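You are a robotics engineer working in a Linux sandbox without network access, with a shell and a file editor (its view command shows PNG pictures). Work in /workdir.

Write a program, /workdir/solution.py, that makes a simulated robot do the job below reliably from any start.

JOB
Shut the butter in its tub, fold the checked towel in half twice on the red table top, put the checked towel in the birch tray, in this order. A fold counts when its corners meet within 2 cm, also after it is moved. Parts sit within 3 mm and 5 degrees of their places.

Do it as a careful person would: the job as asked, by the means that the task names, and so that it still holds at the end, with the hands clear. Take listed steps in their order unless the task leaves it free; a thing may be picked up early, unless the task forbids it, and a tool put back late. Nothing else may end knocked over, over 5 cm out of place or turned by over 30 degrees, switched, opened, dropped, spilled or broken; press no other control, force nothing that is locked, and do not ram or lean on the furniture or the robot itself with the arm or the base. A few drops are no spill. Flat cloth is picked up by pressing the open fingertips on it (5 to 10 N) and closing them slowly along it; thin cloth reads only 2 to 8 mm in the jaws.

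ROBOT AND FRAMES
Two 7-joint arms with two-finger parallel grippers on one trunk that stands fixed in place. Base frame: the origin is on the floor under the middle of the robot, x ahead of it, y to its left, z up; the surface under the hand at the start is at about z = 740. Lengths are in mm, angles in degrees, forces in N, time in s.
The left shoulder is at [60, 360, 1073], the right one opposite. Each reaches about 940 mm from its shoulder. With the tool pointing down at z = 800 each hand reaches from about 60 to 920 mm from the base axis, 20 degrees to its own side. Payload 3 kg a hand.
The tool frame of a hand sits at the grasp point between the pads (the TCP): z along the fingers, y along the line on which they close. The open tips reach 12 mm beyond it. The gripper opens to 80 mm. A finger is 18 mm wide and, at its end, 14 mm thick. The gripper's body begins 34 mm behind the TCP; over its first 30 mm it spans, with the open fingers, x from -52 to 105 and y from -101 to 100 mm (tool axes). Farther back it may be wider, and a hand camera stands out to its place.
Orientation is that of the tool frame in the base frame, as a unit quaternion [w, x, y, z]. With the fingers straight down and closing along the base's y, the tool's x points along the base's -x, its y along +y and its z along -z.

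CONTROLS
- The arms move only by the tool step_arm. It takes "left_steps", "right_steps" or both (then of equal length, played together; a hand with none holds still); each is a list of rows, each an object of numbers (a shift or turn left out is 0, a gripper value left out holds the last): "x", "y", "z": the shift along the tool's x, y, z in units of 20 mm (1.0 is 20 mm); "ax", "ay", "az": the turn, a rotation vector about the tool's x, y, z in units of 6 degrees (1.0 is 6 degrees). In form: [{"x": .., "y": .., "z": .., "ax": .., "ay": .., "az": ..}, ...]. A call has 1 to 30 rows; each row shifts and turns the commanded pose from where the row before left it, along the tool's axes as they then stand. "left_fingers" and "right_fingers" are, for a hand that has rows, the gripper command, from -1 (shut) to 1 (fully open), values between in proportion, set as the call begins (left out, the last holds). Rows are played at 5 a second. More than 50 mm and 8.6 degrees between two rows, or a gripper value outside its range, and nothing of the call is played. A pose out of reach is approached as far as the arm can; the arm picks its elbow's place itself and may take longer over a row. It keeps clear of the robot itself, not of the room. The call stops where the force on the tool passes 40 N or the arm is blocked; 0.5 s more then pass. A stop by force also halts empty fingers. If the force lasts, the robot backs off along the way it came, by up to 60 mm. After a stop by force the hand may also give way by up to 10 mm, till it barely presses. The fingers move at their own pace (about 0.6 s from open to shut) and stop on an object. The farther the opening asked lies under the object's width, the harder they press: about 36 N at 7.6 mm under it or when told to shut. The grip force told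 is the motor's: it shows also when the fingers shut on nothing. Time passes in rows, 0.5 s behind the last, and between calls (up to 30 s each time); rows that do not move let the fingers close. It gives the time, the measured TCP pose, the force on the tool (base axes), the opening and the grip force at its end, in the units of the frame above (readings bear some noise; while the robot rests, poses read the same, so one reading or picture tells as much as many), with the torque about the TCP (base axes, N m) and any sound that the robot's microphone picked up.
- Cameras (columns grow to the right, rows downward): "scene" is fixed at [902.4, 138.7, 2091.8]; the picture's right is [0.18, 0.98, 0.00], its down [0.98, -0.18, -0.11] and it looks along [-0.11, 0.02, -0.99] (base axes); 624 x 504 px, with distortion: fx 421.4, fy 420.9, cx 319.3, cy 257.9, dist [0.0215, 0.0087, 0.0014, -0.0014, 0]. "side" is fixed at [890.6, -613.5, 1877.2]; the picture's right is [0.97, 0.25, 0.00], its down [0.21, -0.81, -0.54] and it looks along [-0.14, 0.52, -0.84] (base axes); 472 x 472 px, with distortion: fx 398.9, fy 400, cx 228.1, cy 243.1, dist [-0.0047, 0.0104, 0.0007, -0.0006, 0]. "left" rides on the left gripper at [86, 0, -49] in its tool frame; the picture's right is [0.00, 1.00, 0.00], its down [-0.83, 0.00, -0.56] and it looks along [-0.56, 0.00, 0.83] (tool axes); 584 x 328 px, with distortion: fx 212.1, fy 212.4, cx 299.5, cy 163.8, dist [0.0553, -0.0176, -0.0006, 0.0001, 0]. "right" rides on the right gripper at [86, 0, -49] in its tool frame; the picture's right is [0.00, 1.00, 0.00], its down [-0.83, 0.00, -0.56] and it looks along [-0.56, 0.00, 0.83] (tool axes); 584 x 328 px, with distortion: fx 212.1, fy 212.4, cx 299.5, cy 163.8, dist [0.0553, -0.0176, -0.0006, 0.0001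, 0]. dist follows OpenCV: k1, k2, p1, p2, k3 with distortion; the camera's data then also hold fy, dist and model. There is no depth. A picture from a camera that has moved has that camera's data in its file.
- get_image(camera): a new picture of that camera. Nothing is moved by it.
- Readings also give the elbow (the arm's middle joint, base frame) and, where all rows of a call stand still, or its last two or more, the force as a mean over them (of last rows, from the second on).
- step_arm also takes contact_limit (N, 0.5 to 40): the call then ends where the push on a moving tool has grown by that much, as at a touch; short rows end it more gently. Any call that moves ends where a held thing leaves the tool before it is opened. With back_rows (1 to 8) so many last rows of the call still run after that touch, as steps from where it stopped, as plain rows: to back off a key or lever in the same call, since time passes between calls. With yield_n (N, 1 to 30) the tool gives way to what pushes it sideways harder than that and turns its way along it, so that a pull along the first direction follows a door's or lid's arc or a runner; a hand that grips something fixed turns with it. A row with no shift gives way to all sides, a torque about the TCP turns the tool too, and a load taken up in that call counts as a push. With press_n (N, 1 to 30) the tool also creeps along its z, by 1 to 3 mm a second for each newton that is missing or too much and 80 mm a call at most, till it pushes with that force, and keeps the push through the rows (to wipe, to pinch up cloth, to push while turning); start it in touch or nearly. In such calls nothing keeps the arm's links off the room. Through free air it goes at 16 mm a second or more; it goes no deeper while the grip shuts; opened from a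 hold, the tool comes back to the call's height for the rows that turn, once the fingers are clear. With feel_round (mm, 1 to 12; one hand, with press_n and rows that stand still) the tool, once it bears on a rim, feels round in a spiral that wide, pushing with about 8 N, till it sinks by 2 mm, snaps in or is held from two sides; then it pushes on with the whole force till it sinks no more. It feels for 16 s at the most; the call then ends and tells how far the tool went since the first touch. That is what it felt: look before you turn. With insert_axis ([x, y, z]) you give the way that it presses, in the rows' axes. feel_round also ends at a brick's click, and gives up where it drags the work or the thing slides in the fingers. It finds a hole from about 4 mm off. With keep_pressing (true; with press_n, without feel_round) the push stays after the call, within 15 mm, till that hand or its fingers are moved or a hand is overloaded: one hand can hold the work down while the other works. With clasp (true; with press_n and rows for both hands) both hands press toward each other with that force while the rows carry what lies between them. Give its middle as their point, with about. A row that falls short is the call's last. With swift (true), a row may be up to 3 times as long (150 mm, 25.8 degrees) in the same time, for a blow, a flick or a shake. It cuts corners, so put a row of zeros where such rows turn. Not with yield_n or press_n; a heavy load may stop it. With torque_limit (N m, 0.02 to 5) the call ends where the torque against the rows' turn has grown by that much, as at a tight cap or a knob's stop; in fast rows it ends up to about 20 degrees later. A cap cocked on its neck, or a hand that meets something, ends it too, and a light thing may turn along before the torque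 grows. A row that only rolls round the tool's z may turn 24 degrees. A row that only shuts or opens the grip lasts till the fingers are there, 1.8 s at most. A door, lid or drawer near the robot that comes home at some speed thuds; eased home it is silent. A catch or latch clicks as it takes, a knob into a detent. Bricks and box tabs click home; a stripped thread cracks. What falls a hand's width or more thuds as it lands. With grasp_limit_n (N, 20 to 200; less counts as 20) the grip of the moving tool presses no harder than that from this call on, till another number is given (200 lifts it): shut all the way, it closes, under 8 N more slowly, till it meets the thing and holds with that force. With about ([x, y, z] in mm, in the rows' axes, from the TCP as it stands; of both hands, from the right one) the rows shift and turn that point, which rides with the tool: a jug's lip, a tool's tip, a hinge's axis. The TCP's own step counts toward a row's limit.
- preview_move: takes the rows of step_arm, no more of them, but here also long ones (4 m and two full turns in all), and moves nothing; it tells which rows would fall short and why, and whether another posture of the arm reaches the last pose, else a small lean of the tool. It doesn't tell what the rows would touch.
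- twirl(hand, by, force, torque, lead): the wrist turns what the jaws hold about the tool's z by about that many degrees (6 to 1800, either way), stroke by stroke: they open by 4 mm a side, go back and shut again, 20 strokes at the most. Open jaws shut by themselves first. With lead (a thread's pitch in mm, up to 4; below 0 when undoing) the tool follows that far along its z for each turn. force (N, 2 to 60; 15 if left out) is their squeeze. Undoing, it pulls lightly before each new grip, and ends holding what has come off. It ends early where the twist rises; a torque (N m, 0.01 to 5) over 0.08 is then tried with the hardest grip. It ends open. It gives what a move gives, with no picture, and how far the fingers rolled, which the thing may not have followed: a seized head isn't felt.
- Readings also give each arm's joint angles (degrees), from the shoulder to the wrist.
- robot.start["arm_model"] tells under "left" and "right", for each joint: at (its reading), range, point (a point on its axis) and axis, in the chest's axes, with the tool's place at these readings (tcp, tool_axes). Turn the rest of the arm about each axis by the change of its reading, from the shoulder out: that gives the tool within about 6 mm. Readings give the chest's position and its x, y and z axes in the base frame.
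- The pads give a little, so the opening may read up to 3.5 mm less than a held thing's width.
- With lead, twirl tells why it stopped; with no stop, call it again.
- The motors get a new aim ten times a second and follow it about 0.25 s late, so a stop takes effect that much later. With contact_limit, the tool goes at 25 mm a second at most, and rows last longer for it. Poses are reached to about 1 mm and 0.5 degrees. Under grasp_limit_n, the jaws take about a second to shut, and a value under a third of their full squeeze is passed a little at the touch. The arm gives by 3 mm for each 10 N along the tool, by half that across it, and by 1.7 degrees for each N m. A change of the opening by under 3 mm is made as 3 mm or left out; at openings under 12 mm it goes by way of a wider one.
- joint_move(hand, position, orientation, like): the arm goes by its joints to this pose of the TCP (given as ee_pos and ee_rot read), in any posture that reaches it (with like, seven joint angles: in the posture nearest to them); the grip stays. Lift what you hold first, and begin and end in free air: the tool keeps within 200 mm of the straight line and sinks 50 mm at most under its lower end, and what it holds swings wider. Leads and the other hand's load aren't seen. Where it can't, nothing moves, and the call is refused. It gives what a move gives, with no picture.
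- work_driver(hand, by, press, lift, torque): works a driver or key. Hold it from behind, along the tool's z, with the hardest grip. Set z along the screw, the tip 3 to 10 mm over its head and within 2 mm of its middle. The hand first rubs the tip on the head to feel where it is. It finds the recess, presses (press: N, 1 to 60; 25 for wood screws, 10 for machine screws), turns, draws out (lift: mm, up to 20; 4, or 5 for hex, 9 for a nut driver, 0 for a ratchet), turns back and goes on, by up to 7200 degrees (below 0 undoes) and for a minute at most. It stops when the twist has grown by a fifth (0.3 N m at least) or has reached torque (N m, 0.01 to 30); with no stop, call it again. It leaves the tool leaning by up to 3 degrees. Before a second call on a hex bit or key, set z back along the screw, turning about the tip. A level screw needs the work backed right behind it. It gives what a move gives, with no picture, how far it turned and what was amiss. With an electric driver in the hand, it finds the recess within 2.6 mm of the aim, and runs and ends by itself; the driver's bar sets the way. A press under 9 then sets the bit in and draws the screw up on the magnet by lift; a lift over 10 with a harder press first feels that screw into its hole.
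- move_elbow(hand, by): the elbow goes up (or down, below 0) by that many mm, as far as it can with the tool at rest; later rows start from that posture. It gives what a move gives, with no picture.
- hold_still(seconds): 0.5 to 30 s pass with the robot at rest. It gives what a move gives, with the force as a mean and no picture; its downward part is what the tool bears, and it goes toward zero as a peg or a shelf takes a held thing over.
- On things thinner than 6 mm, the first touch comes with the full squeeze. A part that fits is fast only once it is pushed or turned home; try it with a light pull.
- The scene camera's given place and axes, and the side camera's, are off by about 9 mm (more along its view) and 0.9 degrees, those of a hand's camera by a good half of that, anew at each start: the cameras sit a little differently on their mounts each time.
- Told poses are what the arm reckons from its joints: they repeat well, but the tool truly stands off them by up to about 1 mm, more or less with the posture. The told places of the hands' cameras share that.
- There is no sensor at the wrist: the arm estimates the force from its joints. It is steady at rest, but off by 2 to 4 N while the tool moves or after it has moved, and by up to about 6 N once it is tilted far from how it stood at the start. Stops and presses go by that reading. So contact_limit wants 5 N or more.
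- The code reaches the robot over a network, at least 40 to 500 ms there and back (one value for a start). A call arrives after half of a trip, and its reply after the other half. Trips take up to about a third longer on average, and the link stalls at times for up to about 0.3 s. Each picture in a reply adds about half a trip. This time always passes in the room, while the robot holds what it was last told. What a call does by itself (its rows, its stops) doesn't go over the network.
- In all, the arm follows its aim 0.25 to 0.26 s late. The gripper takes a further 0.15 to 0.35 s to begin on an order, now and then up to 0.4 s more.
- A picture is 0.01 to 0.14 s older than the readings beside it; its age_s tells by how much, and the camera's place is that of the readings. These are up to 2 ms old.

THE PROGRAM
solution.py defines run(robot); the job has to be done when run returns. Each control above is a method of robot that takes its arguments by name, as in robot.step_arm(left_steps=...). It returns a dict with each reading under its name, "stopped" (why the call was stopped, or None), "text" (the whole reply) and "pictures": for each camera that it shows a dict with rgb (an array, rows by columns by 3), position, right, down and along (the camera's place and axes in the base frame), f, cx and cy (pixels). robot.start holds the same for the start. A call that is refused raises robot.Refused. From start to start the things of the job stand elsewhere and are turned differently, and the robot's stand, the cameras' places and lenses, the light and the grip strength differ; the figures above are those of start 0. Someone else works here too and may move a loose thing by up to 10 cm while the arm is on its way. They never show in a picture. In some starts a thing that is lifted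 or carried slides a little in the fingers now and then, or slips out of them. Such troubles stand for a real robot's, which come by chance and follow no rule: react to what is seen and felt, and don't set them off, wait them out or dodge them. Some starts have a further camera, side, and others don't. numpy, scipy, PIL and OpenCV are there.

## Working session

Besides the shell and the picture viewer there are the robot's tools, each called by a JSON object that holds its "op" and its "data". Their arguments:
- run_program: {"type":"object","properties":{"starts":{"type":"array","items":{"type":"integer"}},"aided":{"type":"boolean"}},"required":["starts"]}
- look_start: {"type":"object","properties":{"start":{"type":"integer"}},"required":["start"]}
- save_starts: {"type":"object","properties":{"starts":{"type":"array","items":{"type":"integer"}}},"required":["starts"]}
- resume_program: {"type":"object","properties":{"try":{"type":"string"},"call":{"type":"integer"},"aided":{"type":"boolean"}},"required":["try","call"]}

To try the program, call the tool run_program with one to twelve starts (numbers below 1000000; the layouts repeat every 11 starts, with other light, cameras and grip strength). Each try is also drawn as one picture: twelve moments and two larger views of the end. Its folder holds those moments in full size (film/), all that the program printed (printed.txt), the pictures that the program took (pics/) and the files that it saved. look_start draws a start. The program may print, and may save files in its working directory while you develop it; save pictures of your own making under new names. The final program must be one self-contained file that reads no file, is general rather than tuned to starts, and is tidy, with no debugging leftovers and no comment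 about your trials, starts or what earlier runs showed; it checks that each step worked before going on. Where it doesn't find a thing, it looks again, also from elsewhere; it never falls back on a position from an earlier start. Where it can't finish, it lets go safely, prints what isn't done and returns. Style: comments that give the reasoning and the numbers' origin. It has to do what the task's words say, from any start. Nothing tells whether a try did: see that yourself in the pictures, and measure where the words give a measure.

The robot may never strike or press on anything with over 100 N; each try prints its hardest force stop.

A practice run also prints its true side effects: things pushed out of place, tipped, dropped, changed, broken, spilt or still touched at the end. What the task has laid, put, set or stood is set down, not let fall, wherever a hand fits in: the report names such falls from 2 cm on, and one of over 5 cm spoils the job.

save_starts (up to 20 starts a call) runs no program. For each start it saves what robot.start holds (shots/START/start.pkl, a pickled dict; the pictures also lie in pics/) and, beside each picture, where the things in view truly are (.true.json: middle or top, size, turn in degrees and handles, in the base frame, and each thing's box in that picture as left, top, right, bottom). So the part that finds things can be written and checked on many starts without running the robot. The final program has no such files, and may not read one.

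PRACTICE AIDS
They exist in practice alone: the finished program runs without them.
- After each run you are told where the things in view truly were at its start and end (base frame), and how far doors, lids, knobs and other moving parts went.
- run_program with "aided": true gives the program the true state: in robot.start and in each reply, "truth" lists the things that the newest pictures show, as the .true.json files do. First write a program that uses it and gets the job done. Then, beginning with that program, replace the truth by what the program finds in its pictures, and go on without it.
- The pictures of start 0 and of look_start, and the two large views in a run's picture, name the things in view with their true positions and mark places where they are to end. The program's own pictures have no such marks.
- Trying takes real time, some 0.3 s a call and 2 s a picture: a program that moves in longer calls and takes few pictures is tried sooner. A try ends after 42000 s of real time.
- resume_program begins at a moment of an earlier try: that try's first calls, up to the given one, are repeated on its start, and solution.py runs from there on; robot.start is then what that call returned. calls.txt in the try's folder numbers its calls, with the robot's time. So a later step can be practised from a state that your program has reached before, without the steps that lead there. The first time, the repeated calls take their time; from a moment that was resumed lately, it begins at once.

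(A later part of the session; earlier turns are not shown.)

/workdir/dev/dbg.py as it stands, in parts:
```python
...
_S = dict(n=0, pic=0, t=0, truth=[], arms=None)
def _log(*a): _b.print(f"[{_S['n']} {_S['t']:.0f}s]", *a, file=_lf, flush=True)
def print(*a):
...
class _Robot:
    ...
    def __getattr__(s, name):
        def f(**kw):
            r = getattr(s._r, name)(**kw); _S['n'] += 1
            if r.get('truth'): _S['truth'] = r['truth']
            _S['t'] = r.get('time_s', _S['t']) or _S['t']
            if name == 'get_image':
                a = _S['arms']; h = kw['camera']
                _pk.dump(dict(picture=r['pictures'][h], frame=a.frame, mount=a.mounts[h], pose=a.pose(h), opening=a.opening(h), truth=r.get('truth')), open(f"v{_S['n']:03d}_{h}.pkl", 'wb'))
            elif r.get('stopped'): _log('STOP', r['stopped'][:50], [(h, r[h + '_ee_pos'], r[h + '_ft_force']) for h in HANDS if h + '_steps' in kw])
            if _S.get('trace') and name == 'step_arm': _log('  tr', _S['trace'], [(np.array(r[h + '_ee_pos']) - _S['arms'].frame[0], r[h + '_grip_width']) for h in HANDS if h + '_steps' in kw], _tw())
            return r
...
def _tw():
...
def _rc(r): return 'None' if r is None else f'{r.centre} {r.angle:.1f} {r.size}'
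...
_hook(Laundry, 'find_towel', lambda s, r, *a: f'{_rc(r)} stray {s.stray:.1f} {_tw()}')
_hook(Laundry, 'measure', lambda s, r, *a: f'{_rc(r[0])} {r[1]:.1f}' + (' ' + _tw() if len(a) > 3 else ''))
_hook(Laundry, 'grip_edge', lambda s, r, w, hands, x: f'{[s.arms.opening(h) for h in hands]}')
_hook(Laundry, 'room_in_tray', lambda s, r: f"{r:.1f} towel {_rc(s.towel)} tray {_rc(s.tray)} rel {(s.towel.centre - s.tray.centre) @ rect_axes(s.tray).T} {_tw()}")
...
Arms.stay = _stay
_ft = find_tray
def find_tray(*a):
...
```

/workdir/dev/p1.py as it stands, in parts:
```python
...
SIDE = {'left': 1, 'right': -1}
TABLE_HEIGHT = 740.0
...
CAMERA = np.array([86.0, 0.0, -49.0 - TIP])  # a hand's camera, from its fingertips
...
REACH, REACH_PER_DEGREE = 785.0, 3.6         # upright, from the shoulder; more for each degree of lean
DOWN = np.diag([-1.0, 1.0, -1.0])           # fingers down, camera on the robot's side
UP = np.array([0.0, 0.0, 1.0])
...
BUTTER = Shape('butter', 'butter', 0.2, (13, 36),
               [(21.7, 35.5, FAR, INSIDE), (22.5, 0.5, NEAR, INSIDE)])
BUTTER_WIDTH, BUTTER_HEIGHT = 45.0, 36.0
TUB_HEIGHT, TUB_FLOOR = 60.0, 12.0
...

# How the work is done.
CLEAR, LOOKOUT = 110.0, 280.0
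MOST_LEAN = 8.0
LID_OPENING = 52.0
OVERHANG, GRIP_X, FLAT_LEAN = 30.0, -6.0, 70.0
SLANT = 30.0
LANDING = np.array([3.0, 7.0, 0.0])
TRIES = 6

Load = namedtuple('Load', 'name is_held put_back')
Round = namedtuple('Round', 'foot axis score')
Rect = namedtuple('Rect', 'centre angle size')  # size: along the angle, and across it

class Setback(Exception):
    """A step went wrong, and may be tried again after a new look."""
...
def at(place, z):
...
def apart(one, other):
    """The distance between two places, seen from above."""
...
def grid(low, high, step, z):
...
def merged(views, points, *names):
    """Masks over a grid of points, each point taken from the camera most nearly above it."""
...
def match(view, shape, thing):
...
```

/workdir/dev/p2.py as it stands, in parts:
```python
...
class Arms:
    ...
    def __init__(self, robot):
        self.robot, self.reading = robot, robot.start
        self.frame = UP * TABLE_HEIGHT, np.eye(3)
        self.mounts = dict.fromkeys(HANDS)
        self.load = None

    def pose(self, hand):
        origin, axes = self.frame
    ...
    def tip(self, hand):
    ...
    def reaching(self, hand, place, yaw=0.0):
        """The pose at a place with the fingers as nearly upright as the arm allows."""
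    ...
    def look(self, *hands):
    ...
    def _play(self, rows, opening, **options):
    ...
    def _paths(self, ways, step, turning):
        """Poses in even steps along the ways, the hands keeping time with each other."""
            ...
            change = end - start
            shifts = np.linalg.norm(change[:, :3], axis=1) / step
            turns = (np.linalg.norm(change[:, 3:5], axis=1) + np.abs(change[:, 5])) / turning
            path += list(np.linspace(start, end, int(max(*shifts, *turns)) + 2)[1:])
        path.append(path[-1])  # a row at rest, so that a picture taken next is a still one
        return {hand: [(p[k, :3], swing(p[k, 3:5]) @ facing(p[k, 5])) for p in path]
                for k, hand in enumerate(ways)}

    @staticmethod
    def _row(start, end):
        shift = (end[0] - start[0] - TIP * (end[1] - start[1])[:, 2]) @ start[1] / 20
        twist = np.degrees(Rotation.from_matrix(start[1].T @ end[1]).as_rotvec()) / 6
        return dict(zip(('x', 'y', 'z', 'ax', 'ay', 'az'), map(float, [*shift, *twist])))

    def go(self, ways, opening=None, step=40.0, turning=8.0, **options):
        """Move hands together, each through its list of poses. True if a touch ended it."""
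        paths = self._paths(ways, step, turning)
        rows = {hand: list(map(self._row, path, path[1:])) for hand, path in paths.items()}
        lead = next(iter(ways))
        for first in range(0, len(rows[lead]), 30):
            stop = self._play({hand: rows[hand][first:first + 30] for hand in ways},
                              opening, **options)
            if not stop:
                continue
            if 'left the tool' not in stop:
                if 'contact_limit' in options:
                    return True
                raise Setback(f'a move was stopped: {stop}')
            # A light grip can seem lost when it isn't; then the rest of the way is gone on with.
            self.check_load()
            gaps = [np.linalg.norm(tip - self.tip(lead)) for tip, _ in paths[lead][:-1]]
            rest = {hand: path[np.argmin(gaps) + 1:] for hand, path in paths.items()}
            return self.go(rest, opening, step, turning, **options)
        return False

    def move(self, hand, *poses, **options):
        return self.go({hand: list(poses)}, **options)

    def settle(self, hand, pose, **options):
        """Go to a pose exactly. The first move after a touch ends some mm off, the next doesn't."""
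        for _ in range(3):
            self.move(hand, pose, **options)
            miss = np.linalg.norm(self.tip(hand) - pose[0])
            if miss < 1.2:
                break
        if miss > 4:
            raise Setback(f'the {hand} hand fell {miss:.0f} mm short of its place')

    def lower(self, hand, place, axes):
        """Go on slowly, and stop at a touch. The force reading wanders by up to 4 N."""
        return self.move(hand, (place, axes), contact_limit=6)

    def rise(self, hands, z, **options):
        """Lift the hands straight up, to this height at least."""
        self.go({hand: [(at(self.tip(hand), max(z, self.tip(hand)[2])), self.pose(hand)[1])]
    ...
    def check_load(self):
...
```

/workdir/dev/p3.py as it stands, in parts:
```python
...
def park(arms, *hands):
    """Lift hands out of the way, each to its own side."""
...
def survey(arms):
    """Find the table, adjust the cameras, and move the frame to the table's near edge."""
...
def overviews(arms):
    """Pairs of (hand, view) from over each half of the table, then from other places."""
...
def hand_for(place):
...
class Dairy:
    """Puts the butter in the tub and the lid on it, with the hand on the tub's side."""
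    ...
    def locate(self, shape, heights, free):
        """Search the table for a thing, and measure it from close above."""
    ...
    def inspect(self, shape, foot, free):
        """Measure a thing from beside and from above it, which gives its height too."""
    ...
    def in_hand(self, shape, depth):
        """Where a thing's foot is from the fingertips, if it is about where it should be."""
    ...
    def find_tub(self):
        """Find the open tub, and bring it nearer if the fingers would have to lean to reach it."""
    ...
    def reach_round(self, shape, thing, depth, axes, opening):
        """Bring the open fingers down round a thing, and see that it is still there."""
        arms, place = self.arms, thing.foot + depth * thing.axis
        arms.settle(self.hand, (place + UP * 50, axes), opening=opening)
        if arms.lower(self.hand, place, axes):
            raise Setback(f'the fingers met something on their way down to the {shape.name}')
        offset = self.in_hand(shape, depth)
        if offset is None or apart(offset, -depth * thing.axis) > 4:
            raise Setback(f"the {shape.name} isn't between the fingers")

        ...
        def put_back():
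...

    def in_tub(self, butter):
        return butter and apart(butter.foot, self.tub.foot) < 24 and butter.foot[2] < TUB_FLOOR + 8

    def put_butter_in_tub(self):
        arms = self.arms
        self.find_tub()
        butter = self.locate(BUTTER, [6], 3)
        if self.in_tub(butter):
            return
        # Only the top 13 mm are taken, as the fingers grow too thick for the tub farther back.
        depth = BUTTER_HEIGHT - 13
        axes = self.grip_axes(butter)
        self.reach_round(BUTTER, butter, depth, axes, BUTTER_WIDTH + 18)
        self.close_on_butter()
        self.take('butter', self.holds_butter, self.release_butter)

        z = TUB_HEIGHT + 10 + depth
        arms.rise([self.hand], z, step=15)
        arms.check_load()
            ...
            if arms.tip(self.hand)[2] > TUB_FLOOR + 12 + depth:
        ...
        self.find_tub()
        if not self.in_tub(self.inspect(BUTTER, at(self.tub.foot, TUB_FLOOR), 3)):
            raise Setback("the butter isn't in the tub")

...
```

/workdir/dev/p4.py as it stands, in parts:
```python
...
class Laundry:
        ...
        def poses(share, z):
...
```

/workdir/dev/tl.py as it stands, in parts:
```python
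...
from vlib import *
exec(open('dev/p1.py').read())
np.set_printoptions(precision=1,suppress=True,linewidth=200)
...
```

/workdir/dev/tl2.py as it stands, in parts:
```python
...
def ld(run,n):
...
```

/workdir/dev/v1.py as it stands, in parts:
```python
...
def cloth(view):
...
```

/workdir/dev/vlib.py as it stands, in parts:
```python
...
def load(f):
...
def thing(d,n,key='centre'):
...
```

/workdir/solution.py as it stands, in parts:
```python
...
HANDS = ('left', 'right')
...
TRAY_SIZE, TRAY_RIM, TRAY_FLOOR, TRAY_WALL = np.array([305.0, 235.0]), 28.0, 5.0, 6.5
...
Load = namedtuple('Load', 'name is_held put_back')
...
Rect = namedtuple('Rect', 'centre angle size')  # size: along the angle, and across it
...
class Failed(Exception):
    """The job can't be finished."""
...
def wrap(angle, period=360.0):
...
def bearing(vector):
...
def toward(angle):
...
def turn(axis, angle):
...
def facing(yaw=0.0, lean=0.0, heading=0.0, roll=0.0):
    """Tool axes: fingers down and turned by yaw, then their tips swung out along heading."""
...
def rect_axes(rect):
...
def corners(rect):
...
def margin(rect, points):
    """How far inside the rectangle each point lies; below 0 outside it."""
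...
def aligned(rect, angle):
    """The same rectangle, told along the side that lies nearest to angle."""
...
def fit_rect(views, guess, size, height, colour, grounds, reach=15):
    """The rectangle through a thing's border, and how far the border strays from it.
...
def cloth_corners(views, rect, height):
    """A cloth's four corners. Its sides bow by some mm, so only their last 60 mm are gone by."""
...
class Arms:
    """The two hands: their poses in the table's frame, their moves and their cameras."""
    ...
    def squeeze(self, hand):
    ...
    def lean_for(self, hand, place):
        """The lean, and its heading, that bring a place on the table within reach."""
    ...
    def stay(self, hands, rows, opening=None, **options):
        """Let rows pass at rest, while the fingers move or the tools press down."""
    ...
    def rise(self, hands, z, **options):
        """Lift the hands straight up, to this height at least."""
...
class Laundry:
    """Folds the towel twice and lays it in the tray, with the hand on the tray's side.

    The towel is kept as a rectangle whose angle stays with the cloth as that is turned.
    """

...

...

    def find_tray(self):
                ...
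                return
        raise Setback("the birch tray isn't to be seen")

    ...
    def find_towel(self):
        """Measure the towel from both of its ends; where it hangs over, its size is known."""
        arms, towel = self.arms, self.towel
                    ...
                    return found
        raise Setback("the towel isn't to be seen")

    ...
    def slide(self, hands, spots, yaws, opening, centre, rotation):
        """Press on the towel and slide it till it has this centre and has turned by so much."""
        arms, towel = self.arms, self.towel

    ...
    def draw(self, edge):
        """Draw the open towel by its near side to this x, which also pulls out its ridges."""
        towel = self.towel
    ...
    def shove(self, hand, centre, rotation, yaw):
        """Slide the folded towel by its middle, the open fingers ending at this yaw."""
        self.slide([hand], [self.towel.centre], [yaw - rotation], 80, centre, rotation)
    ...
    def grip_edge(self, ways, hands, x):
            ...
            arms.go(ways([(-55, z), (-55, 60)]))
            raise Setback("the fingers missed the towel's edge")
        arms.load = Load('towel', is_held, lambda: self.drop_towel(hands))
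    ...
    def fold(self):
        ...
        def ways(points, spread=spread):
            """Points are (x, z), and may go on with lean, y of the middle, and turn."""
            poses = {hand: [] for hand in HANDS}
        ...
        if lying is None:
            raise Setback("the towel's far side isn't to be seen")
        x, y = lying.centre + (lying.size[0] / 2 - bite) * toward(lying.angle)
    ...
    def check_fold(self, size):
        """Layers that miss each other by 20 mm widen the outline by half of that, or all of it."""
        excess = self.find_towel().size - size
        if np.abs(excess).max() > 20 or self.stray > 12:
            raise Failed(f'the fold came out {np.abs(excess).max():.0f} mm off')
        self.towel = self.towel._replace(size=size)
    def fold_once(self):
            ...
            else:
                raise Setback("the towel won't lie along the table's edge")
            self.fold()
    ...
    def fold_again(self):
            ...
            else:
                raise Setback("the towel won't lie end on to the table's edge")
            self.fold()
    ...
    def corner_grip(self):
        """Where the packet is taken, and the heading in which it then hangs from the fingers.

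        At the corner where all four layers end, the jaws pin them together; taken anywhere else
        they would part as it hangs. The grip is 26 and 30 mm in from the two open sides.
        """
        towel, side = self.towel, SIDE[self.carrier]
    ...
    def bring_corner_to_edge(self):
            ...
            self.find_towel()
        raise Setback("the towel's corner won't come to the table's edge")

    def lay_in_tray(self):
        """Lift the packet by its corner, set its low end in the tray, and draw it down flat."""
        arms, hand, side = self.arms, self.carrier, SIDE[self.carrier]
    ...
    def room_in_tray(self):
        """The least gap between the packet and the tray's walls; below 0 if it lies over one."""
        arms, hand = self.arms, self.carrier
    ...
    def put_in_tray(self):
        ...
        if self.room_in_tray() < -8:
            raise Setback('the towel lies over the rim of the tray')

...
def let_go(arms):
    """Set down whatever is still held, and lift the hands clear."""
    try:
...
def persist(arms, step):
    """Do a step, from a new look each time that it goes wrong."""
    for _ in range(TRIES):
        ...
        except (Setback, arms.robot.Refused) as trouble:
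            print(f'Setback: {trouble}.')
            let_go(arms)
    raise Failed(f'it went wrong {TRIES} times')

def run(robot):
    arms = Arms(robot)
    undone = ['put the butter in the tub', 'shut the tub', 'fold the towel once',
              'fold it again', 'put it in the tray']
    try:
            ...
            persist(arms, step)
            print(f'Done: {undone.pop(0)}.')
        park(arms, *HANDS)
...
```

```bash
cd /workdir; python3 - <<'E'
import json,glob
for n in range(20):
    f=glob.glob(f'shots/{n}/**/*scene*.true.json',recursive=True)[0]; t=json.load(open(f))
    t=t if isinstance(t,list) else t.get('things',t)
    d={}
    for x in t:
        p=x.get('centre') or x.get('top'); d[x['name']]=[round(p[0]-510),round(p[1])]
    print(n,*[f"{k.split()[-1]}{v}" for k,v in d.items() if 'table' not in k and 'board' not in k])
E
grep -h -E "inspect butter|in_hand butter" runs/023_*/log.txt | cut -c1-120 | head -50
```

```text
0 tub[330, 356] pat[69, 287] lid[194, 378] towel[270, -5] tray[289, -399]
1 tub[350, 335] pat[70, 341] lid[209, 302] towel[270, -5] tray[300, -401]
2 tub[338, 311] pat[73, 322] lid[203, 372] towel[270, -5] tray[201, -382]
3 tub[340, 339] pat[82, 304] lid[201, 342] towel[270, -5] tray[255, -398]
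4 tub[343, 336] pat[73, 374] lid[201, 365] towel[270, -5] tray[218, -390]
5 tub[333, 362] pat[81, 373] lid[200, 330] towel[270, -5] tray[189, -407]
6 tub[355, 340] pat[82, 327] lid[197, 294] towel[270, -5] tray[226, -360]
7 tub[330, 325] pat[61, 274] lid[178, 344] towel[270, -5] tray[230, -403]
8 tub[352, 368] pat[80, 306] lid[219, 362] towel[270, -5] tray[182, -371]
9 tub[320, 351] pat[89, 314] lid[200, 330] towel[270, -5] tray[259, -420]
10 tub[341, 370] pat[80, 354] lid[214, 372] towel[270, -5] tray[259, -416]
11 tub[330, 356] pat[69, 287] lid[194, 378] towel[270, -5] tray[289, -399]
12 tub[350, 335] pat[70, 341] lid[209, 302] towel[270, -5] tray[300, -401]
13 tub[338, 311] pat[73, 322] lid[203, 372] towel[270, -5] tray[201, -382]
14 tub[340, 339] pat[82, 304] lid[201, 342] towel[270, -5] tray[255, -398]
15 tub[343, 336] pat[73, 374] lid[201, 365] towel[270, -5] tray[218, -390]
16 tub[333, 362] pat[81, 373] lid[200, 330] towel[270, -5] tray[189, -407]
17 tub[355, 340] pat[82, 327] lid[197, 294] towel[270, -5] tray[226, -360]
18 tub[330, 325] pat[61, 274] lid[178, 344] towel[270, -5] tray[230, -403]
19 tub[352, 368] pat[80, 306] lid[219, 362] towel[270, -5] tray[182, -371]
[41 55s] inspect butter [ 71.5 335.    7.8] sc 0.57 tilt 0.0 err [-1.5 -1.   0.1] ttilt 0
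[44 60s] in_hand butter [  0.2   0.8 -23. ] true (array([  1.6,   1.3, -22.6]), 0)
[76 104s] inspect butter None true [350.9 327.6  11.7]
[90 119s] inspect butter None true [350.9 327.6  11.7]
[99 130s] inspect butter [350.6 329.6  11.6] sc 0.36 tilt 0.0 err [-0.3  1.9 -0.1] ttilt 0
[41 58s] inspect butter [ 73.7 319.3   7.5] sc 0.58 tilt 0.0 err [-1.2  0.1 -0.1] ttilt 0
[44 63s] in_hand butter [ -0.8  -0.2 -23. ] true (array([  0.9,  -0.1, -22.9]), 0)
[75 108s] inspect butter [331.6 305.4  18.1] sc 0.30 tilt 0.0 err [-7.2 -2.6  6.5] ttilt 0
[41 50s] inspect butter [ 80.  357.2   8.8] sc 0.56 tilt 0.0 err [ 1.7 -0.   1.9] ttilt 0
[44 54s] in_hand butter [ -4.5   1.  -23. ] true (array([ -1.6,   0.8, -24.7]), 0)
[58 70s] inspect butter [ 80.7 357.7   7.6] sc 0.56 tilt 0.0 err [2.3 0.4 0.7] ttilt 0
[61 74s] in_hand butter [ -0.5  -0.8 -23. ] true (array([ -2.5,  -0.9, -23.3]), 0)
[97 116s] inspect butter [337.3 377.3  15.4] sc 0.31 tilt 0.0 err [-0.9 -0.3  4.5] ttilt 0
[41 51s] inspect butter [ 70.4 282.6   7.3] sc 0.55 tilt 0.0 err [-0.1 -0.8 -0.1] ttilt 0
[44 55s] in_hand butter [ -2.   0. -23.] true (array([ -0. ,   1.3, -23. ]), 0)
[75 96s] inspect butter [327.3 348.1  15.4] sc 0.31 tilt 0.0 err [-2.6 -1.7  4. ] ttilt 0
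[41 66s] inspect butter [ 73.  323.2   8.5] sc 0.56 tilt 0.0 err [-0.1  1.   0.9] ttilt 0
[44 71s] in_hand butter [ -1.2   0.2 -23. ] true (array([  0.5,  -1.2, -23.7]), 0)
[98 163s] inspect butter [ 73.9 324.1   8.2] sc 0.56 tilt 0.0 err [0.8 1.9 0.6] ttilt 0
[101 168s] in_hand butter [  0.   -0.2 -23. ] true (array([ -0.3,  -2.1, -23.4]), 0)
[132 220s] inspect butter [331.  330.   11.4] sc 0.27 tilt 0.0 err [ 1.9  3.7 -0.2] ttilt 0
[41 54s] inspect butter [ 82.  305.7   7.9] sc 0.55 tilt 0.0 err [1.3 1.1 0.1] ttilt 0
[44 58s] in_hand butter [ -1.5  -0.8 -23. ] true (array([ -1. ,  -0.9, -23.4]), 0)
[76 101s] inspect butter [334.4 339.   16.3] sc 0.31 tilt 0.0 err [-2.3 -0.9  4.5] ttilt 0
[41 50s] inspect butter [ 80.1 303.9   7.5] sc 0.56 tilt 0.0 err [-0.3 -0.4 -0.8] ttilt 0
[44 55s] in_hand butter [ -2.5   0.  -23. ] true (array([  0.1,  -0.2, -21.9]), 0)
[77 100s] inspect butter None true [351.6 364.5  12.3]
[91 114s] inspect butter [351.4 366.   11.4] sc 0.28 tilt 0.0 err [-0.3  1.5 -0.9] ttilt 0
[41 58s] inspect butter [ 73.5 336.7   7.9] sc 0.56 tilt 0.0 err [ 1.6 -1.   0.8] ttilt 0
[44 63s] in_hand butter [ -0.5  -0.2 -23. ] true (array([ -2. ,   1. , -23.5]), 0)
[76 111s] inspect butter None true [348.9 330.1  11.1]
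[90 127s] inspect butter [352.2 331.3  10.9] sc 0.29 tilt 0.0 err [ 3.3  1.2 -0.2] ttilt 0
[41 56s] inspect butter [ 73.3 374.9   8.8] sc 0.56 tilt 0.0 err [-1.   1.9  1. ] ttilt 0
[44 60s] in_hand butter [ -3.8   0.2 -23. ] true (array([  1.4,  -2.4, -24.5]), 0)
[96 138s] inspect butter [ 72.2 377.7   8.5] sc 0.54 tilt 0.0 err [-0.1  2.7  0.7] ttilt 0
[99 143s] in_hand butter [ -1.8  -0.5 -23. ] true (array([  0.7,  -3.1, -24.3]), 0)
[128 182s] inspect butter [331.3 323.4  12.3] sc 0.30 tilt 0.0 err [0.1 3.8 0.5] ttilt 0
[41 70s] inspect butter [ 64.3 273.7   8.8] sc 0.56 tilt 0.0 err [1.6 0.2 1.1] ttilt 0
[44 76s] in_hand butter [ -4.5   0.2 -23. ] true (array([ -1.6,  -0.6, -24.5]), 0)
[58 98s] inspect butter [ 64.3 273.6   8.5] sc 0.55 tilt 0.0 err [1.5 0.1 0.8] ttilt 0
[61 103s] in_hand butter [ -2.2   1.2 -23. ] true (array([ -1.5,   0.5, -23.9]), 0)
[90 151s] inspect butter [333.9 327.   11.7] sc 0.30 tilt 0.0 err [ 2.1  2.7 -0. ] ttilt 0
```

```bash
cd /workdir; cp -r dev dev_023; python3 - <<'E'
def sub(f,a,b):
    s=open(f).read(); assert s.count(a)==1,(f,a,s.count(a)); open(f,'w').write(s.replace(a,b))
def between(f,a,b,new):
    s=open(f).read(); i=s.index(a); j=s.index(b,i); open(f,'w').write(s[:i]+new+s[j:])

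# ---- p2
between('dev/p2.py','    def go(self','    def move(self','''    @staticmethod
    def _gap(one, other):
        """How far two poses differ; a degree counts as 3 mm, what it makes at the wrist."""
        twist = np.degrees(Rotation.from_matrix(one[1].T @ other[1]).magnitude())
        return np.linalg.norm(one[0] - other[0]) + 3 * twist

    def go(self, ways, opening=None, step=40.0, turning=8.0, **options):
        """Move hands together, each through its list of poses. True if a touch ended it.

        A call takes 30 rows, and may end early; the way is then gone on with from there.
        """
        for _ in range(6):
            paths = self._paths(ways, step, turning)
            stop = self._play({hand: list(map(self._row, path[:30], path[1:]))
                               for hand, path in paths.items()}, opening, **options)
            if stop and 'left the tool' in stop:  # a light grip can seem lost when it isn't
                self.check_load()
            elif stop and 'contact_limit' in options:
                return True
            elif stop:
                raise Setback(f'a move was stopped: {stop}')
            gaps = np.array([[self._gap(pose, self.pose(hand)) for pose in path]
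                             for hand, path in paths.items()])
            if not stop and gaps[:, -1].max() < 20 and gaps.shape[1] <= 31:
                return False
            reached = min(gaps.sum(0).argmin(), 30, gaps.shape[1] - 2)
            ways = {hand: path[reached + 1:] for hand, path in paths.items()}
        self.stuck = list(ways)[gaps[:, -1].argmax()]
        raise Setback(f"the {self.stuck} arm can't follow")

    def unwind(self):
        """Bring an arm that couldn't follow back to its usual posture, by its joints."""
        hand, self.stuck = self.stuck, None
        if hand and self.tip(hand)[2] > 60:  # such a move may sink by 50 mm
            self.reading = self.robot.joint_move(
                hand=hand, position=[620, 320 * SIDE[hand], TABLE_HEIGHT + LOOKOUT],
                orientation=[0, 0, 1, 0], like=USUAL_POSTURE)

''')
sub('dev/p2.py','''        self.load = None

    def pose''','''        self.load = self.stuck = None

    def pose''')
sub('dev/p1.py','''DOWN = np.diag''','''USUAL_POSTURE = [0, 0, 0, 120, 0, 60, 0]     # elbow up and wrist straight, as the arms begin
DOWN = np.diag''')
between('dev/p1.py','# How the work is done.','Load = ','''# How the work is done.
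CLEAR = 110.0       # fingertips at this height pass over the shut tub and its knob
LOOKOUT = 280.0     # from this height a hand's camera takes in half of the table
MOST_LEAN = 8.0     # fingers that lean more don't fit into the tub beside the butter
LID_OPENING = 52.0  # the fingers clear the knob by 12 mm, and still stand on the lid
OVERHANG = 30.0     # enough towel for a finger's pad; a longer strip would hang straight down
GRIP_X = -8.0       # where the fingertips shut on that strip, clear of the table's edge
FLAT_LEAN = 75.0    # as nearly level as the fingers get there without the arm meeting the trunk
SLANT = 30.0        # the packet hangs from its corner about this far off its long sides
TRIES = 6

''')

# ---- p3
sub('dev/p3.py','''        offset = self.in_hand(shape, depth)
        if offset is None or apart(offset, -depth * thing.axis) > 4:''','''        # An 18 mm pad still covers the middle of a thing that stands 7 mm off.
        offset = self.in_hand(shape, depth)
        if offset is None or apart(offset, -depth * thing.axis) > 7:''')
between('dev/p3.py','    def in_tub(self','        # Only the top 13','''    def butter_in_tub(self):
        """Look into the tub from straight above; the pat covers a third of its floor."""
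        arms, hand = self.arms, self.hand
        place, axes = arms.reaching(hand, at(self.tub.foot, TUB_HEIGHT + 80))
        arms.move(hand, (place - at(axes @ CAMERA, 0) * 0.7, axes), opening=66)
        points = self.tub.foot + grid((-40, -40), (41, 41), 2.0, TUB_FLOOR + BUTTER_HEIGHT)
        inside = np.linalg.norm(points[..., :2] - self.tub.foot[:2], axis=-1) < 39
        return merged(arms.look(hand), points, 'butter')[0][inside].mean() > 0.15

    def put_butter_in_tub(self):
        arms = self.arms
        self.find_tub()
        if self.butter_in_tub():
            return
        butter = self.locate(BUTTER, [6], 3)
''')
sub('dev/p3.py',"if not self.in_tub(self.inspect(BUTTER, at(self.tub.foot, TUB_FLOOR), 3)):","if not self.butter_in_tub():")
E
cat > dev/t9.py <<'E'
exec(open('dev/tl2.py').read())
import re
for d in sorted(glob.glob('runs/023_*')):
    run=d[5:]; out=[]
    for l in open(d+'/log.txt'):
        m=re.match(r'\[(\d+) \d+s\] inspect tub \[([^\]]*)\]',l)
        if m:
            n=int(m.group(1)); foot=np.array(m.group(2).split(),float); v=ld(run,n)
            points = foot + grid((-40, -40), (41, 41), 2.0, TUB_FLOOR + BUTTER_HEIGHT)
            inside = np.linalg.norm(points[..., :2] - foot[:2], axis=-1) < 39
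            out.append(f"{n}:{merged([v], points, 'butter')[0][inside].mean():.2f}")
    print(run,*out)
E
python3 dev/t9.py
```

```text
023_start1 33:0.00 71:0.31 82:0.30
023_start2 33:0.00 70:0.33
023_start21 33:0.00 50:0.00 92:0.34
023_start22 33:0.00 70:0.32
023_start24 33:0.00 81:0.00 90:0.00 127:0.31
023_start3 33:0.00 71:0.34
023_start30 33:0.00 72:0.33 83:0.32
023_start34 33:0.00 71:0.33 82:0.33
023_start4 33:0.00 79:0.00 88:0.00 123:0.32
023_start40 33:0.00 50:0.00 85:0.35
```

```bash
cd /workdir; cat > dev/ed.py <<'E'
def sub(f,a,b):
    s=open(f).read(); assert s.count(a)==1,(f,a,s.count(a)); open(f,'w').write(s.replace(a,b))
def between(f,a,b,new):
    s=open(f).read(); i=s.index(a); j=s.index(b,i); open(f,'w').write(s[:i]+new+s[j:])
E
python3 - <<'E'
exec(open('dev/ed.py').read())
between('dev/p3.py','    def butter_in_tub(self','        butter = self.locate(BUTTER','''    def butter_in_tub(self):
        """Find the tub and look into it; the pat covers a third of its width's circle."""
        self.find_tub()
        points = self.tub.foot + grid((-40, -40), (41, 41), 2.0, TUB_FLOOR + BUTTER_HEIGHT)
        inside = np.linalg.norm(points[..., :2] - self.tub.foot[:2], axis=-1) < 39
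        return merged(self.arms.look(self.hand), points, 'butter')[0][inside].mean() > 0.15

    def put_butter_in_tub(self):
        arms = self.arms
        if self.butter_in_tub():
            return
''')
sub('dev/p3.py','''        self.find_tub()
        if not self.butter_in_tub():''','''        if not self.butter_in_tub():''')
E
cat > dev/p4.py <<'E'


# ---------------------------------------------------------------------------- the towel

class Laundry:
    """Folds the towel twice and lays it in the tray, with the hand on the tray's side.

    The towel is kept as a rectangle whose angle stays with the cloth as that is turned.
    """

    def __init__(self, arms, table):
        self.arms, self.table = arms, table
        self.tray = self.carrier = self.helper = None
        self.towel = self.views = self.stray = None  # as last measured
        self.flat = None  # the open towel's size
        self.layers = 1

    # -- looking

    def find_tray(self):
        for view in overviews(self.arms):
            self.tray = find_tray([view], self.table)
            if self.tray:
                self.carrier = self.carrier or hand_for(self.tray.centre)
                self.helper, = set(HANDS) - {self.carrier}
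                return
        raise Setback("the birch tray isn't to be seen")

    def height(self):
        return 2.5 * self.layers  # a layer is under 2 mm thick, but they lie loosely

    def measure(self, views, guess, size, reach=15):
        return fit_rect(views, guess, size, self.height(), 'cloth', ['table', 'wood'], reach)

    def find_towel(self):
        """Measure the towel from both of its ends; where it hangs over, its size is known."""
        arms, towel = self.arms, self.towel
        arms.rise(HANDS, CLEAR)
        for x, y, yaw in ((0, 0, 90), (-60, 0, 45), (-60, 120, 0), (-60, -120, 0)):
            centre = towel.centre if towel else self.table.centre
            middle = np.clip(centre, (130, -200), (250, 200)) + [x, y]
            spread = max(np.ptp(corners(towel)[:, 1]) / 2 - 30, 150) if towel else 200
            arms.go({hand: [(at(middle, LOOKOUT) + [0, side * spread, 0], facing(-side * yaw))]
                     for hand, side in SIDE.items()}, opening=80)
            self.views = arms.look(*HANDS)
            rough = find_towel(self.views, self.table, towel.angle if towel else 0)
            if rough:
                found, self.stray = self.measure(self.views, rough, (towel or rough).size)
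                if found:
                    self.towel = found
                    return found
        raise Setback("the towel isn't to be seen")

    # -- sliding

    def slide(self, hands, spots, yaws, opening, centre, rotation):
        """Press on the towel and slide it till it has this centre and has turned by so much."""
        arms, towel = self.arms, self.towel

        def ways(*stages):
            """Stages are (share of the shift, share of the turn, z)."""
            return {hand: [(at(towel.centre + shifted * (centre - towel.centre), z)
                            + turn('z', turned * rotation) @ at(spot - towel.centre, 0),
                            facing(yaw + turned * rotation)) for shifted, turned, z in stages]
                    for hand, spot, yaw in zip(hands, spots, yaws)}

        if len(hands) == 1:
            park(arms, *set(HANDS) - set(hands))
        arms.go(ways((0, 0, CLEAR), (0, 0, 20)), opening)
        arms.go(ways((0, 0, 0.7 * self.layers)), step=10)
        # 9 N holds the cloth under the fingers while it slips on the top.
        arms.stay(hands, 4, press_n=9)
        z = np.mean([arms.tip(hand)[2] for hand in hands])
        # A shift away from the edge is made early, so that no corner swings out over it.
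        early = 0.9 if centre[0] > towel.centre[0] else 0.5
        arms.go(ways((early, 0.5, z), (1, 1, z)), step=18, turning=7.6, press_n=9)
        arms.rise(hands, CLEAR)
        self.towel = Rect(centre, towel.angle + rotation, towel.size)

    def draw(self, edge):
        """Draw the open towel by its near side to this x, which also pulls out its ridges."""
        towel = self.towel
        spots = [towel.centre + [50 - towel.size[0] / 2, SIDE[hand] * towel.size[1] / 3]
                 @ rect_axes(towel) for hand in HANDS]
        centre = np.array([edge + towel.size[0] / 2, towel.centre[1]])
        self.slide(HANDS, spots, [towel.angle - 90, towel.angle + 90], 10, centre, -towel.angle)

    def shove(self, hand, centre, rotation, yaw):
        """Slide the folded towel by its middle, the open fingers ending at this yaw."""
        self.slide([hand], [self.towel.centre], [yaw - rotation], 80, centre, rotation)

    def slide_back(self):
        """Bring a strip that hangs too far down back onto the table, where it lies flat again."""
        towel = self.find_towel()
        if self.layers == 1:
            self.draw(12)
        else:
            shift = max(10 - corners(towel)[:, 0].min(), 0)
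            self.shove(self.helper, towel.centre + [shift, 0], 0, 90 * SIDE[self.carrier])

    # -- folding

    def grip_edge(self, ways):
        """Take the strip that stands off the table by its faces; ways makes poses of (x, z).

        The strip droops, and a finger that simply shut on it would curl its hem under. So the
        lower finger goes in to 4 mm from the table, and draws outward as it rises.
        """
        arms, z = self.arms, 1 + self.layers
        hands = list(ways([]))
        arms.go(ways([(-65, 60), (-65, z - 10)]), opening=76)
        for x, drop, opening in ((-4, 10, 76), (-4, 0, 56), (-5, 0, 40), (-7, 0, 24), (GRIP_X, 0, 0)):
            setback = opening / 2 * np.cos(np.radians(FLAT_LEAN))
            arms.go(ways([(x + setback, z - drop)]), opening=opening, step=20)
        arms.stay(hands, 3, 0)

        def is_held():
            # One layer reads about 2 mm and four 5 mm; a hem jammed on edge reads 10 or more.
            return all(0.7 < arms.opening(hand) < 4.5 + self.layers for hand in hands)

        if not is_held():
            arms.stay(hands, 3, 76)
            arms.go(ways([(-65, z), (-65, 60)]))
            self.slide_back()
            raise Setback("the fingers missed the towel's edge")
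        arms.load = Load('towel', is_held, lambda: self.set_down(hands))

    def set_down(self, hands):
        arms = self.arms
        arms.load = None
        arms.go({hand: [(at(arms.tip(hand), 30), arms.pose(hand)[1])] for hand in hands})
        arms.stay(hands, 3, 70)

    def far_side(self, far, middle, size):
        """The middle and the angle of the line through the lying half's two far corners."""
        views, part = self.arms.look(*HANDS), size * [0.3, 1]
        lying, _ = self.measure(views, Rect(np.array([far - part[0] / 2, middle]), 0.0, part), part, 30)
        if lying is None:
            raise Setback("the towel's far side isn't to be seen")
        left, _, _, right = cloth_corners(views, lying, self.height())
        return (left + right) / 2, bearing(left - right) - 90

    def fold(self):
        """Take the near side at both ends and lay its corners on the far ones."""
        arms, towel = self.arms, aligned(self.towel, 0)
        length, width = towel.size
        far_left, near_left, near_right, far_right = cloth_corners(self.views, towel, self.height())
        middle, skew = (near_left[1] + near_right[1]) / 2, bearing(far_left - far_right) - 90
        bite = GRIP_X + length - (far_left[0] + far_right[0]) / 2  # the cloth behind the tips
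        # Close together the wrists are splayed, to keep the grippers' bodies apart.
        spread = max(width / 2 - 30, 55)
        roll = 12 if spread < 100 else 0

        def ways(points, spread=spread):
            """Points are (x, z), and may go on with lean, y of the middle, and turn."""
            poses = {hand: [] for hand in HANDS}
            for point in points:
                x, z, lean, y, angle = point + (FLAT_LEAN, middle, 0)[len(point) - 2:]
                for hand, side in SIDE.items():
                    poses[hand].append(([x, y, z] + turn('z', angle) @ [0, side * spread, 0],
                                        turn('z', angle) @ facing(-90 * side, lean, 0, -roll * side)))
            return poses

        arms.go(ways([(-50, 80)], max(spread, 170)), opening=76)
        self.grip_edge(ways)

        # The lift first drags the towel nearer, which stretches it and brings its far side into
        # reach. Hanging from 62 % of the fold's height it takes the line of a chain, whose pull
        # (the drag of the lying part) is the weight of about 100 mm of cloth.
        crease, height = 32.0, length / 2 - bite
        far, z = crease + length / 2, 0.62 * height
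        x = far - (length - bite) + np.sqrt(z * z + 200 * z) - 100 * np.arccosh(1 + z / 100)
        arms.go(ways([(GRIP_X - 15, 20, 65), (x, z, 38), ((x + crease) / 2, 0.9 * height, 18),
                      (crease, height, 0)]), step=25)
        arms.check_load()

        # The lying half has moved, so its far side is measured again from the top of the arc.
        (far, y), angle = self.far_side(far, middle, towel.size)
        x, twist = far - bite, angle - skew

        # The hands come down at 45 degrees, so that the top layer neither drags nor bunches. They
        # let go 12 mm up, as the bite hangs bent round the finger, and tip it forward.
        z, lean = 13 + self.layers, -8
        turning = x + 5 - z
        arms.go(ways([((crease + turning) / 2, (height + z) / 2, lean, 0.2 * middle + 0.8 * y, 0.8 * twist),
                      (turning, z + 3, lean, y, twist), (x, z, lean, y, twist)]), step=18)
        arms.check_load()
        arms.load = None
        arms.stay(HANDS, 3, 70)
        arms.go(ways([(x + 5, 45, -4, y, twist), (x - 20, 130, 0, y, twist)]), step=25)
        self.layers *= 2
        folded = Rect(np.array([far - length / 4, y]), angle, np.array([length / 2, width]))
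        self.towel = aligned(folded, self.towel.angle)

    def check_fold(self, size):
        """Layers that miss each other by 20 mm widen the outline by half of that, or all of it."""
        excess = self.find_towel().size - size
        if np.abs(excess).max() > 20 or self.stray > 12:
            raise Failed(f'the fold came out {np.abs(excess).max():.0f} mm off')
        self.towel = self.towel._replace(size=size)

    def fold_once(self):
        if self.tray is None:
            self.find_tray()
        if self.layers == 1:
            self.find_towel()
            if self.flat is None:
                # Drawn up to the edge it lies smooth and all in view, and is measured.
                self.draw(12)
                self.flat = self.find_towel().size
            for attempt in range(5):
                self.towel = self.towel._replace(size=self.flat)
                miss = self.towel.centre[0] - self.flat[0] / 2 + OVERHANG
                if abs(miss) < 3 + attempt and abs(self.towel.angle) < 0.8 + 0.2 * attempt:
                    break
                self.draw(-OVERHANG)
                self.find_towel()
            else:
                raise Setback("the towel won't lie along the table's edge")
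            self.fold()
        self.check_fold(self.flat / [2, 1])

    def fold_again(self):
        # The strip is turned end on, its open side away from the tray.
        angle = -90 * SIDE[self.carrier]
        if self.layers == 2:
            for attempt in range(6):
                if attempt or abs(self.towel.angle) > 30:  # else it has only just been measured
                    self.towel = self.find_towel()._replace(size=self.flat / [2, 1])
                centre = np.array([self.flat[1] / 2 - OVERHANG, 0])
                rotation, miss = angle - self.towel.angle, self.towel.centre[0] - centre[0]
                if abs(rotation) < 2 + attempt / 2 and abs(miss) < 4 + attempt:
                    break
                # The long strip bends, and follows some 4 degrees short.
                rotation += 4 * np.sign(rotation) * (abs(rotation) > 1)
                self.shove(self.carrier, centre, rotation, angle)
            else:
                raise Setback("the towel won't lie end on to the table's edge")
            self.fold()
        self.check_fold(self.flat / 2)

    # -- into the tray

    def corner_grip(self):
        """Where the packet is taken, and the heading in which it then hangs from the fingers.

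        At the corner where all four layers end, the jaws pin them together; taken anywhere else
        they would part as it hangs. The grip is 26 and 30 mm in from the two open sides.
        """
        towel, side = self.towel, SIDE[self.carrier]
        outward = np.array([toward(towel.angle), toward(towel.angle + 90 * side)])
        grip = towel.centre + (towel.size / 2 - [26, 30]) @ outward
        return grip, bearing(-outward[1]) - side * SLANT

    def bring_corner_to_edge(self):
        side = SIDE[self.carrier]
        for attempt in range(6):
            self.towel = self.towel._replace(size=self.flat / 2)
            grip, heading = self.corner_grip()
            rotation = -wrap(heading)
            offset = (turn('z', rotation) @ at(self.towel.centre - grip, 0))[:2]
            if abs(rotation) > 20:
                # A wide turn is made clear of the edge, in the middle of the wrist's range.
                self.shove(self.helper, np.array([160, 20 * side]), rotation,
                           45 * side + rotation / 2)
            elif abs(rotation) > 3 + attempt or abs(grip[0] - GRIP_X) > 3 + attempt / 2:
                self.shove(self.helper, np.array([GRIP_X + offset[0], self.towel.centre[1]]),
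                           rotation, 90 * side)
            else:
                return
            self.find_towel()
        raise Setback("the towel's corner won't come to the table's edge")

    def lay_in_tray(self):
        """Lift the packet by its corner, set its low end in the tray, and draw it down flat."""
        arms, hand, side = self.arms, self.carrier, SIDE[self.carrier]
        grip, heading = self.corner_grip()
        offset = turn('z', -heading) @ at(self.towel.centre - grip, 0)
        hang = ((corners(self.towel) - grip) @ toward(heading)).max()

        def ways(points):
            """Points are (x, z), and may go on with the lean."""
            return {hand: [(np.array([x, grip[1], z]), facing(-90 * side, *(lean or [FLAT_LEAN])))
                           for x, z, *lean in points]}

        park(arms, self.helper)
        arms.go(ways([(-50, 80)]), opening=76)
        self.grip_edge(ways)
        # The hand follows the packet as that peels off, till its low end clears the tray's rim.
        arms.go(ways([(GRIP_X, 30, 55), (14, 90, 25), (hang - 94, hang - 50, 8),
                      (hang - 54, hang + 45, 8)]), step=20)

        for _ in range(3):
            # The packet's long sides go along the tray's.
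            tray = aligned(self.tray, 0)
            if (tray.size[0] > tray.size[1]) != (self.flat[1] > self.flat[0]):
                tray = aligned(tray, tray.angle + 90 * side)
            heading = tray.angle - side * SLANT
            end = at(tray.centre, TRAY_FLOOR) - turn('z', heading) @ offset
            needed = arms.lean_for(hand, end[:2] + (hang + 20) * toward(heading))[0]
            first = np.clip(needed + 4, 8, 40)

            def over(along, z, lean):
                return (end + at(along * toward(heading), z),
                        facing(heading - 90 * side, lean, heading))

            arms.move(hand, over(hang + 20, hang + 45, first), step=30, turning=6)
            arms.check_load()
            seen = find_tray(arms.look(hand), self.table)
            if seen is None or apart(seen.centre, self.tray.centre) < 10:
                break
            self.tray = seen

        # It is dragged by 20 mm as it goes down, which keeps it from rucking, and let go with the
        # fingers clear of the rim.
        arms.move(hand, over(hang + 20, hang + 6, first), over(hang - 26, hang - 12, first), step=12)
        arms.move(hand, over(55, 90, 35), over(17, 53, 35), over(13, 45, 35), step=16)
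        arms.load = None
        arms.stay([hand], 3, 50)
        arms.move(hand, over(-9, 80, 35), over(0, 150, 0), step=20)
        self.towel = Rect(tray.centre, tray.angle + 90, self.flat / 2)

    def room_in_tray(self):
        """The least gap between the packet and the tray's walls; below 0 if it lies over one."""
        arms, hand = self.arms, self.carrier
        views = []
        for yaw, shift in ((0, [-100, 0]), (-90 * SIDE[hand], [-20, 50 * SIDE[hand]])):
            place = at(self.tray.centre + shift, LOOKOUT)
            arms.move(hand, arms.reaching(hand, place, yaw), opening=80)
            views += arms.look(hand)
        self.tray = find_tray(views, self.table) or self.tray
        rough = find_towel(views, self.table, self.towel.angle)
        towel = rough and self.measure(views, rough, self.flat / 2)[0]
        if towel is None:
            raise Setback("the towel isn't to be seen")
        self.towel = towel
        return margin(self.tray, corners(towel)).min() - TRAY_WALL

    def put_in_tray(self):
        if margin(self.tray, self.towel.centre) < 0:
            self.find_tray()
            if margin(self.tray, corners(self.find_towel())).max() < 0:
                self.bring_corner_to_edge()
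                self.lay_in_tray()
        # Sliding it once it touches the tray would drag the tray along.
        if self.room_in_tray() < -8:
            raise Failed('the towel lies over the rim of the tray')


# ---------------------------------------------------------------------------- the job

def let_go(arms):
    """Set down whatever is still held, and lift the hands clear."""
    def set_down():
        arms.check_load()
        if arms.load:
            arms.load.put_back()

    def open_and_rise():
        arms.load = None
        for hand in HANDS:
            # Opening by a little frees the fingers without their striking the tub's wall.
            if arms.squeeze(hand) > 1:
                arms.stay([hand], 3, arms.opening(hand) + 12)
        arms.rise(HANDS, CLEAR + 40, step=15)

    for step in (set_down, open_and_rise, arms.unwind):
        try:
            step()
        except (Setback, arms.robot.Refused) as trouble:
            print(f'While letting go: {trouble}.')


def persist(arms, step):
    """Do a step, from a new look each time that it goes wrong."""
    for _ in range(TRIES):
        try:
            return step()
        except (Setback, arms.robot.Refused) as trouble:
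            print(f'Setback: {trouble}.')
            let_go(arms)
    raise Failed(f'it went wrong {TRIES} times')


def run(robot):
    arms = Arms(robot)
    undone = ['put the butter in the tub', 'shut the tub', 'fold the towel once',
              'fold it again', 'put it in the tray']
    try:
        table = persist(arms, lambda: survey(arms))
        dairy, laundry = Dairy(arms, table), Laundry(arms, table)
        for step in (dairy.put_butter_in_tub, dairy.shut_tub,
                     laundry.fold_once, laundry.fold_again, laundry.put_in_tray):
            persist(arms, step)
            print(f'Done: {undone.pop(0)}.')
        persist(arms, lambda: park(arms, *HANDS))
    except Failed as trouble:
        let_go(arms)
        print(f"Stopped, because {trouble}. Not done: {'; '.join(undone) or 'park the hands'}.")
E
python3 - <<'E'
exec(open('dev/ed.py').read())
sub('dev/dbg.py',"lambda s, r, w, hands, x: f'{[s.arms.opening(h) for h in hands]}')","lambda s, r, w: f'{[s.arms.opening(h) for h in w([])]}')\n_hook(Laundry, 'far_side', lambda s, r, *a: f'{r[0]} {r[1]:.1f} {_tw()}')\n_hook(Dairy, 'butter_in_tub', lambda s, r: f'{r}')")
sub('dev/dbg.py',"lambda s, r, *a: f'{_rc(r[0])} {r[1]:.1f}' + (' ' + _tw() if len(a) > 3 else ''))","lambda s, r, *a: f'{_rc(r[0])} {r[1]:.1f}')")
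sub('dev/dbg.py',"            if _S.get('trace')","""            if name == 'step_arm':
                for h in HANDS:
                    j = r[h + '_joint angles']
                    if h + '_steps' in kw and (j[3] < 46 or max(abs(j[0]), abs(j[2]), abs(j[4])) > 158 or abs(j[1]) > 93 or not -200 < j[6] < 110 or j[5] < -27): _log('JOINT', h, j, r[h + '_ee_pos'])
            if _S.get('trace')""")
s=open('dev/dbg.py').read()
s=s.replace("_ft = find_tray","""_go, _pl = Arms.go, Arms._play
def _play(s, *a, **k):
    _S['plays'] = _S.get('plays', 0) + 1; return _pl(s, *a, **k)
def _goo(s, ways, *a, **k):
    _S['plays'] = 0; r = _go(s, ways, *a, **k)
    if _S['plays'] > 1: _log('GO', _S['plays'], [(h, w[-1][0]) for h, w in ways.items()])
    return r
Arms.go, Arms._play = _goo, _play
_ft = find_tray""")
open('dev/dbg.py','w').write(s)
E
cat > dev/x3.py <<'E'
def experiment(robot, arms, L, st):
    for step in (L.fold_again, L.put_in_tray):
        persist(arms, step); print('Done: fold it again.' if L.layers == 4 and step == L.fold_again else 'Done.')
E
python3 dev/mkres.py x3 023_start1:181; python3 -m pyflakes solution.py 2>/dev/null | head
```

```text
023_start1:181 181 246.3 s get_image 2 [[195.2, -1.4], 89.2, [158.3, 455.2]] [319.2, 455.2]
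```

{"op": "resume_program", "data": {"try": "023_start1", "call": 181, "aided": true}}

```text
start 1: the program ran to its end; ended at 372 s after 73 calls; force stops 0; side effects: none; picture: runs/026_start1/film.png
truly, at the start (base frame, mm): butter tub middle [860.0, 335.0, 770.0], turned -53.0 degrees; fluted butter pat middle [580.0, 341.0, 766.0], turned -80.0 degrees; butter tub lid middle [719.0, 302.0, 759.0], turned -82.0 degrees; checked towel middle [780.0, -5.0, 742.0], its own corners [[631.0, -233.0, 741.0], [929.0, -232.0, 741.0], [933.0, 224.0, 741.0], [625.0, 224.0, 741.0]], 98% lying open; red table top top [820.0, -55.0, 740.0], turned -90.0 degrees; birch tray top [810.0, -401.0, 745.0], turned -84.0 degrees; round butter board middle [580.0, 341.0, 744.0], turned -80.0 degrees
truly, at the end (base frame, mm): butter tub middle [860.0, 335.0, 770.0], turned -54.0 degrees; butter tub lid middle [860.0, 335.0, 811.0], turned -81.0 degrees; checked towel middle [812.0, -404.0, 749.0], its own corners [[713.0, -488.0, 748.0], [713.0, -497.0, 746.0], [720.0, -494.0, 750.0], [716.0, -494.0, 748.0]], 27% lying open; red table top top [820.0, -55.0, 740.0], turned -90.0 degrees; birch tray top [810.0, -401.0, 745.0], turned -84.0 degrees; round butter board middle [580.0, 341.0, 744.0], turned -80.0 degrees; birch tray middle [810.0, -401.0, 754.0], turned -84.0 degrees
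```

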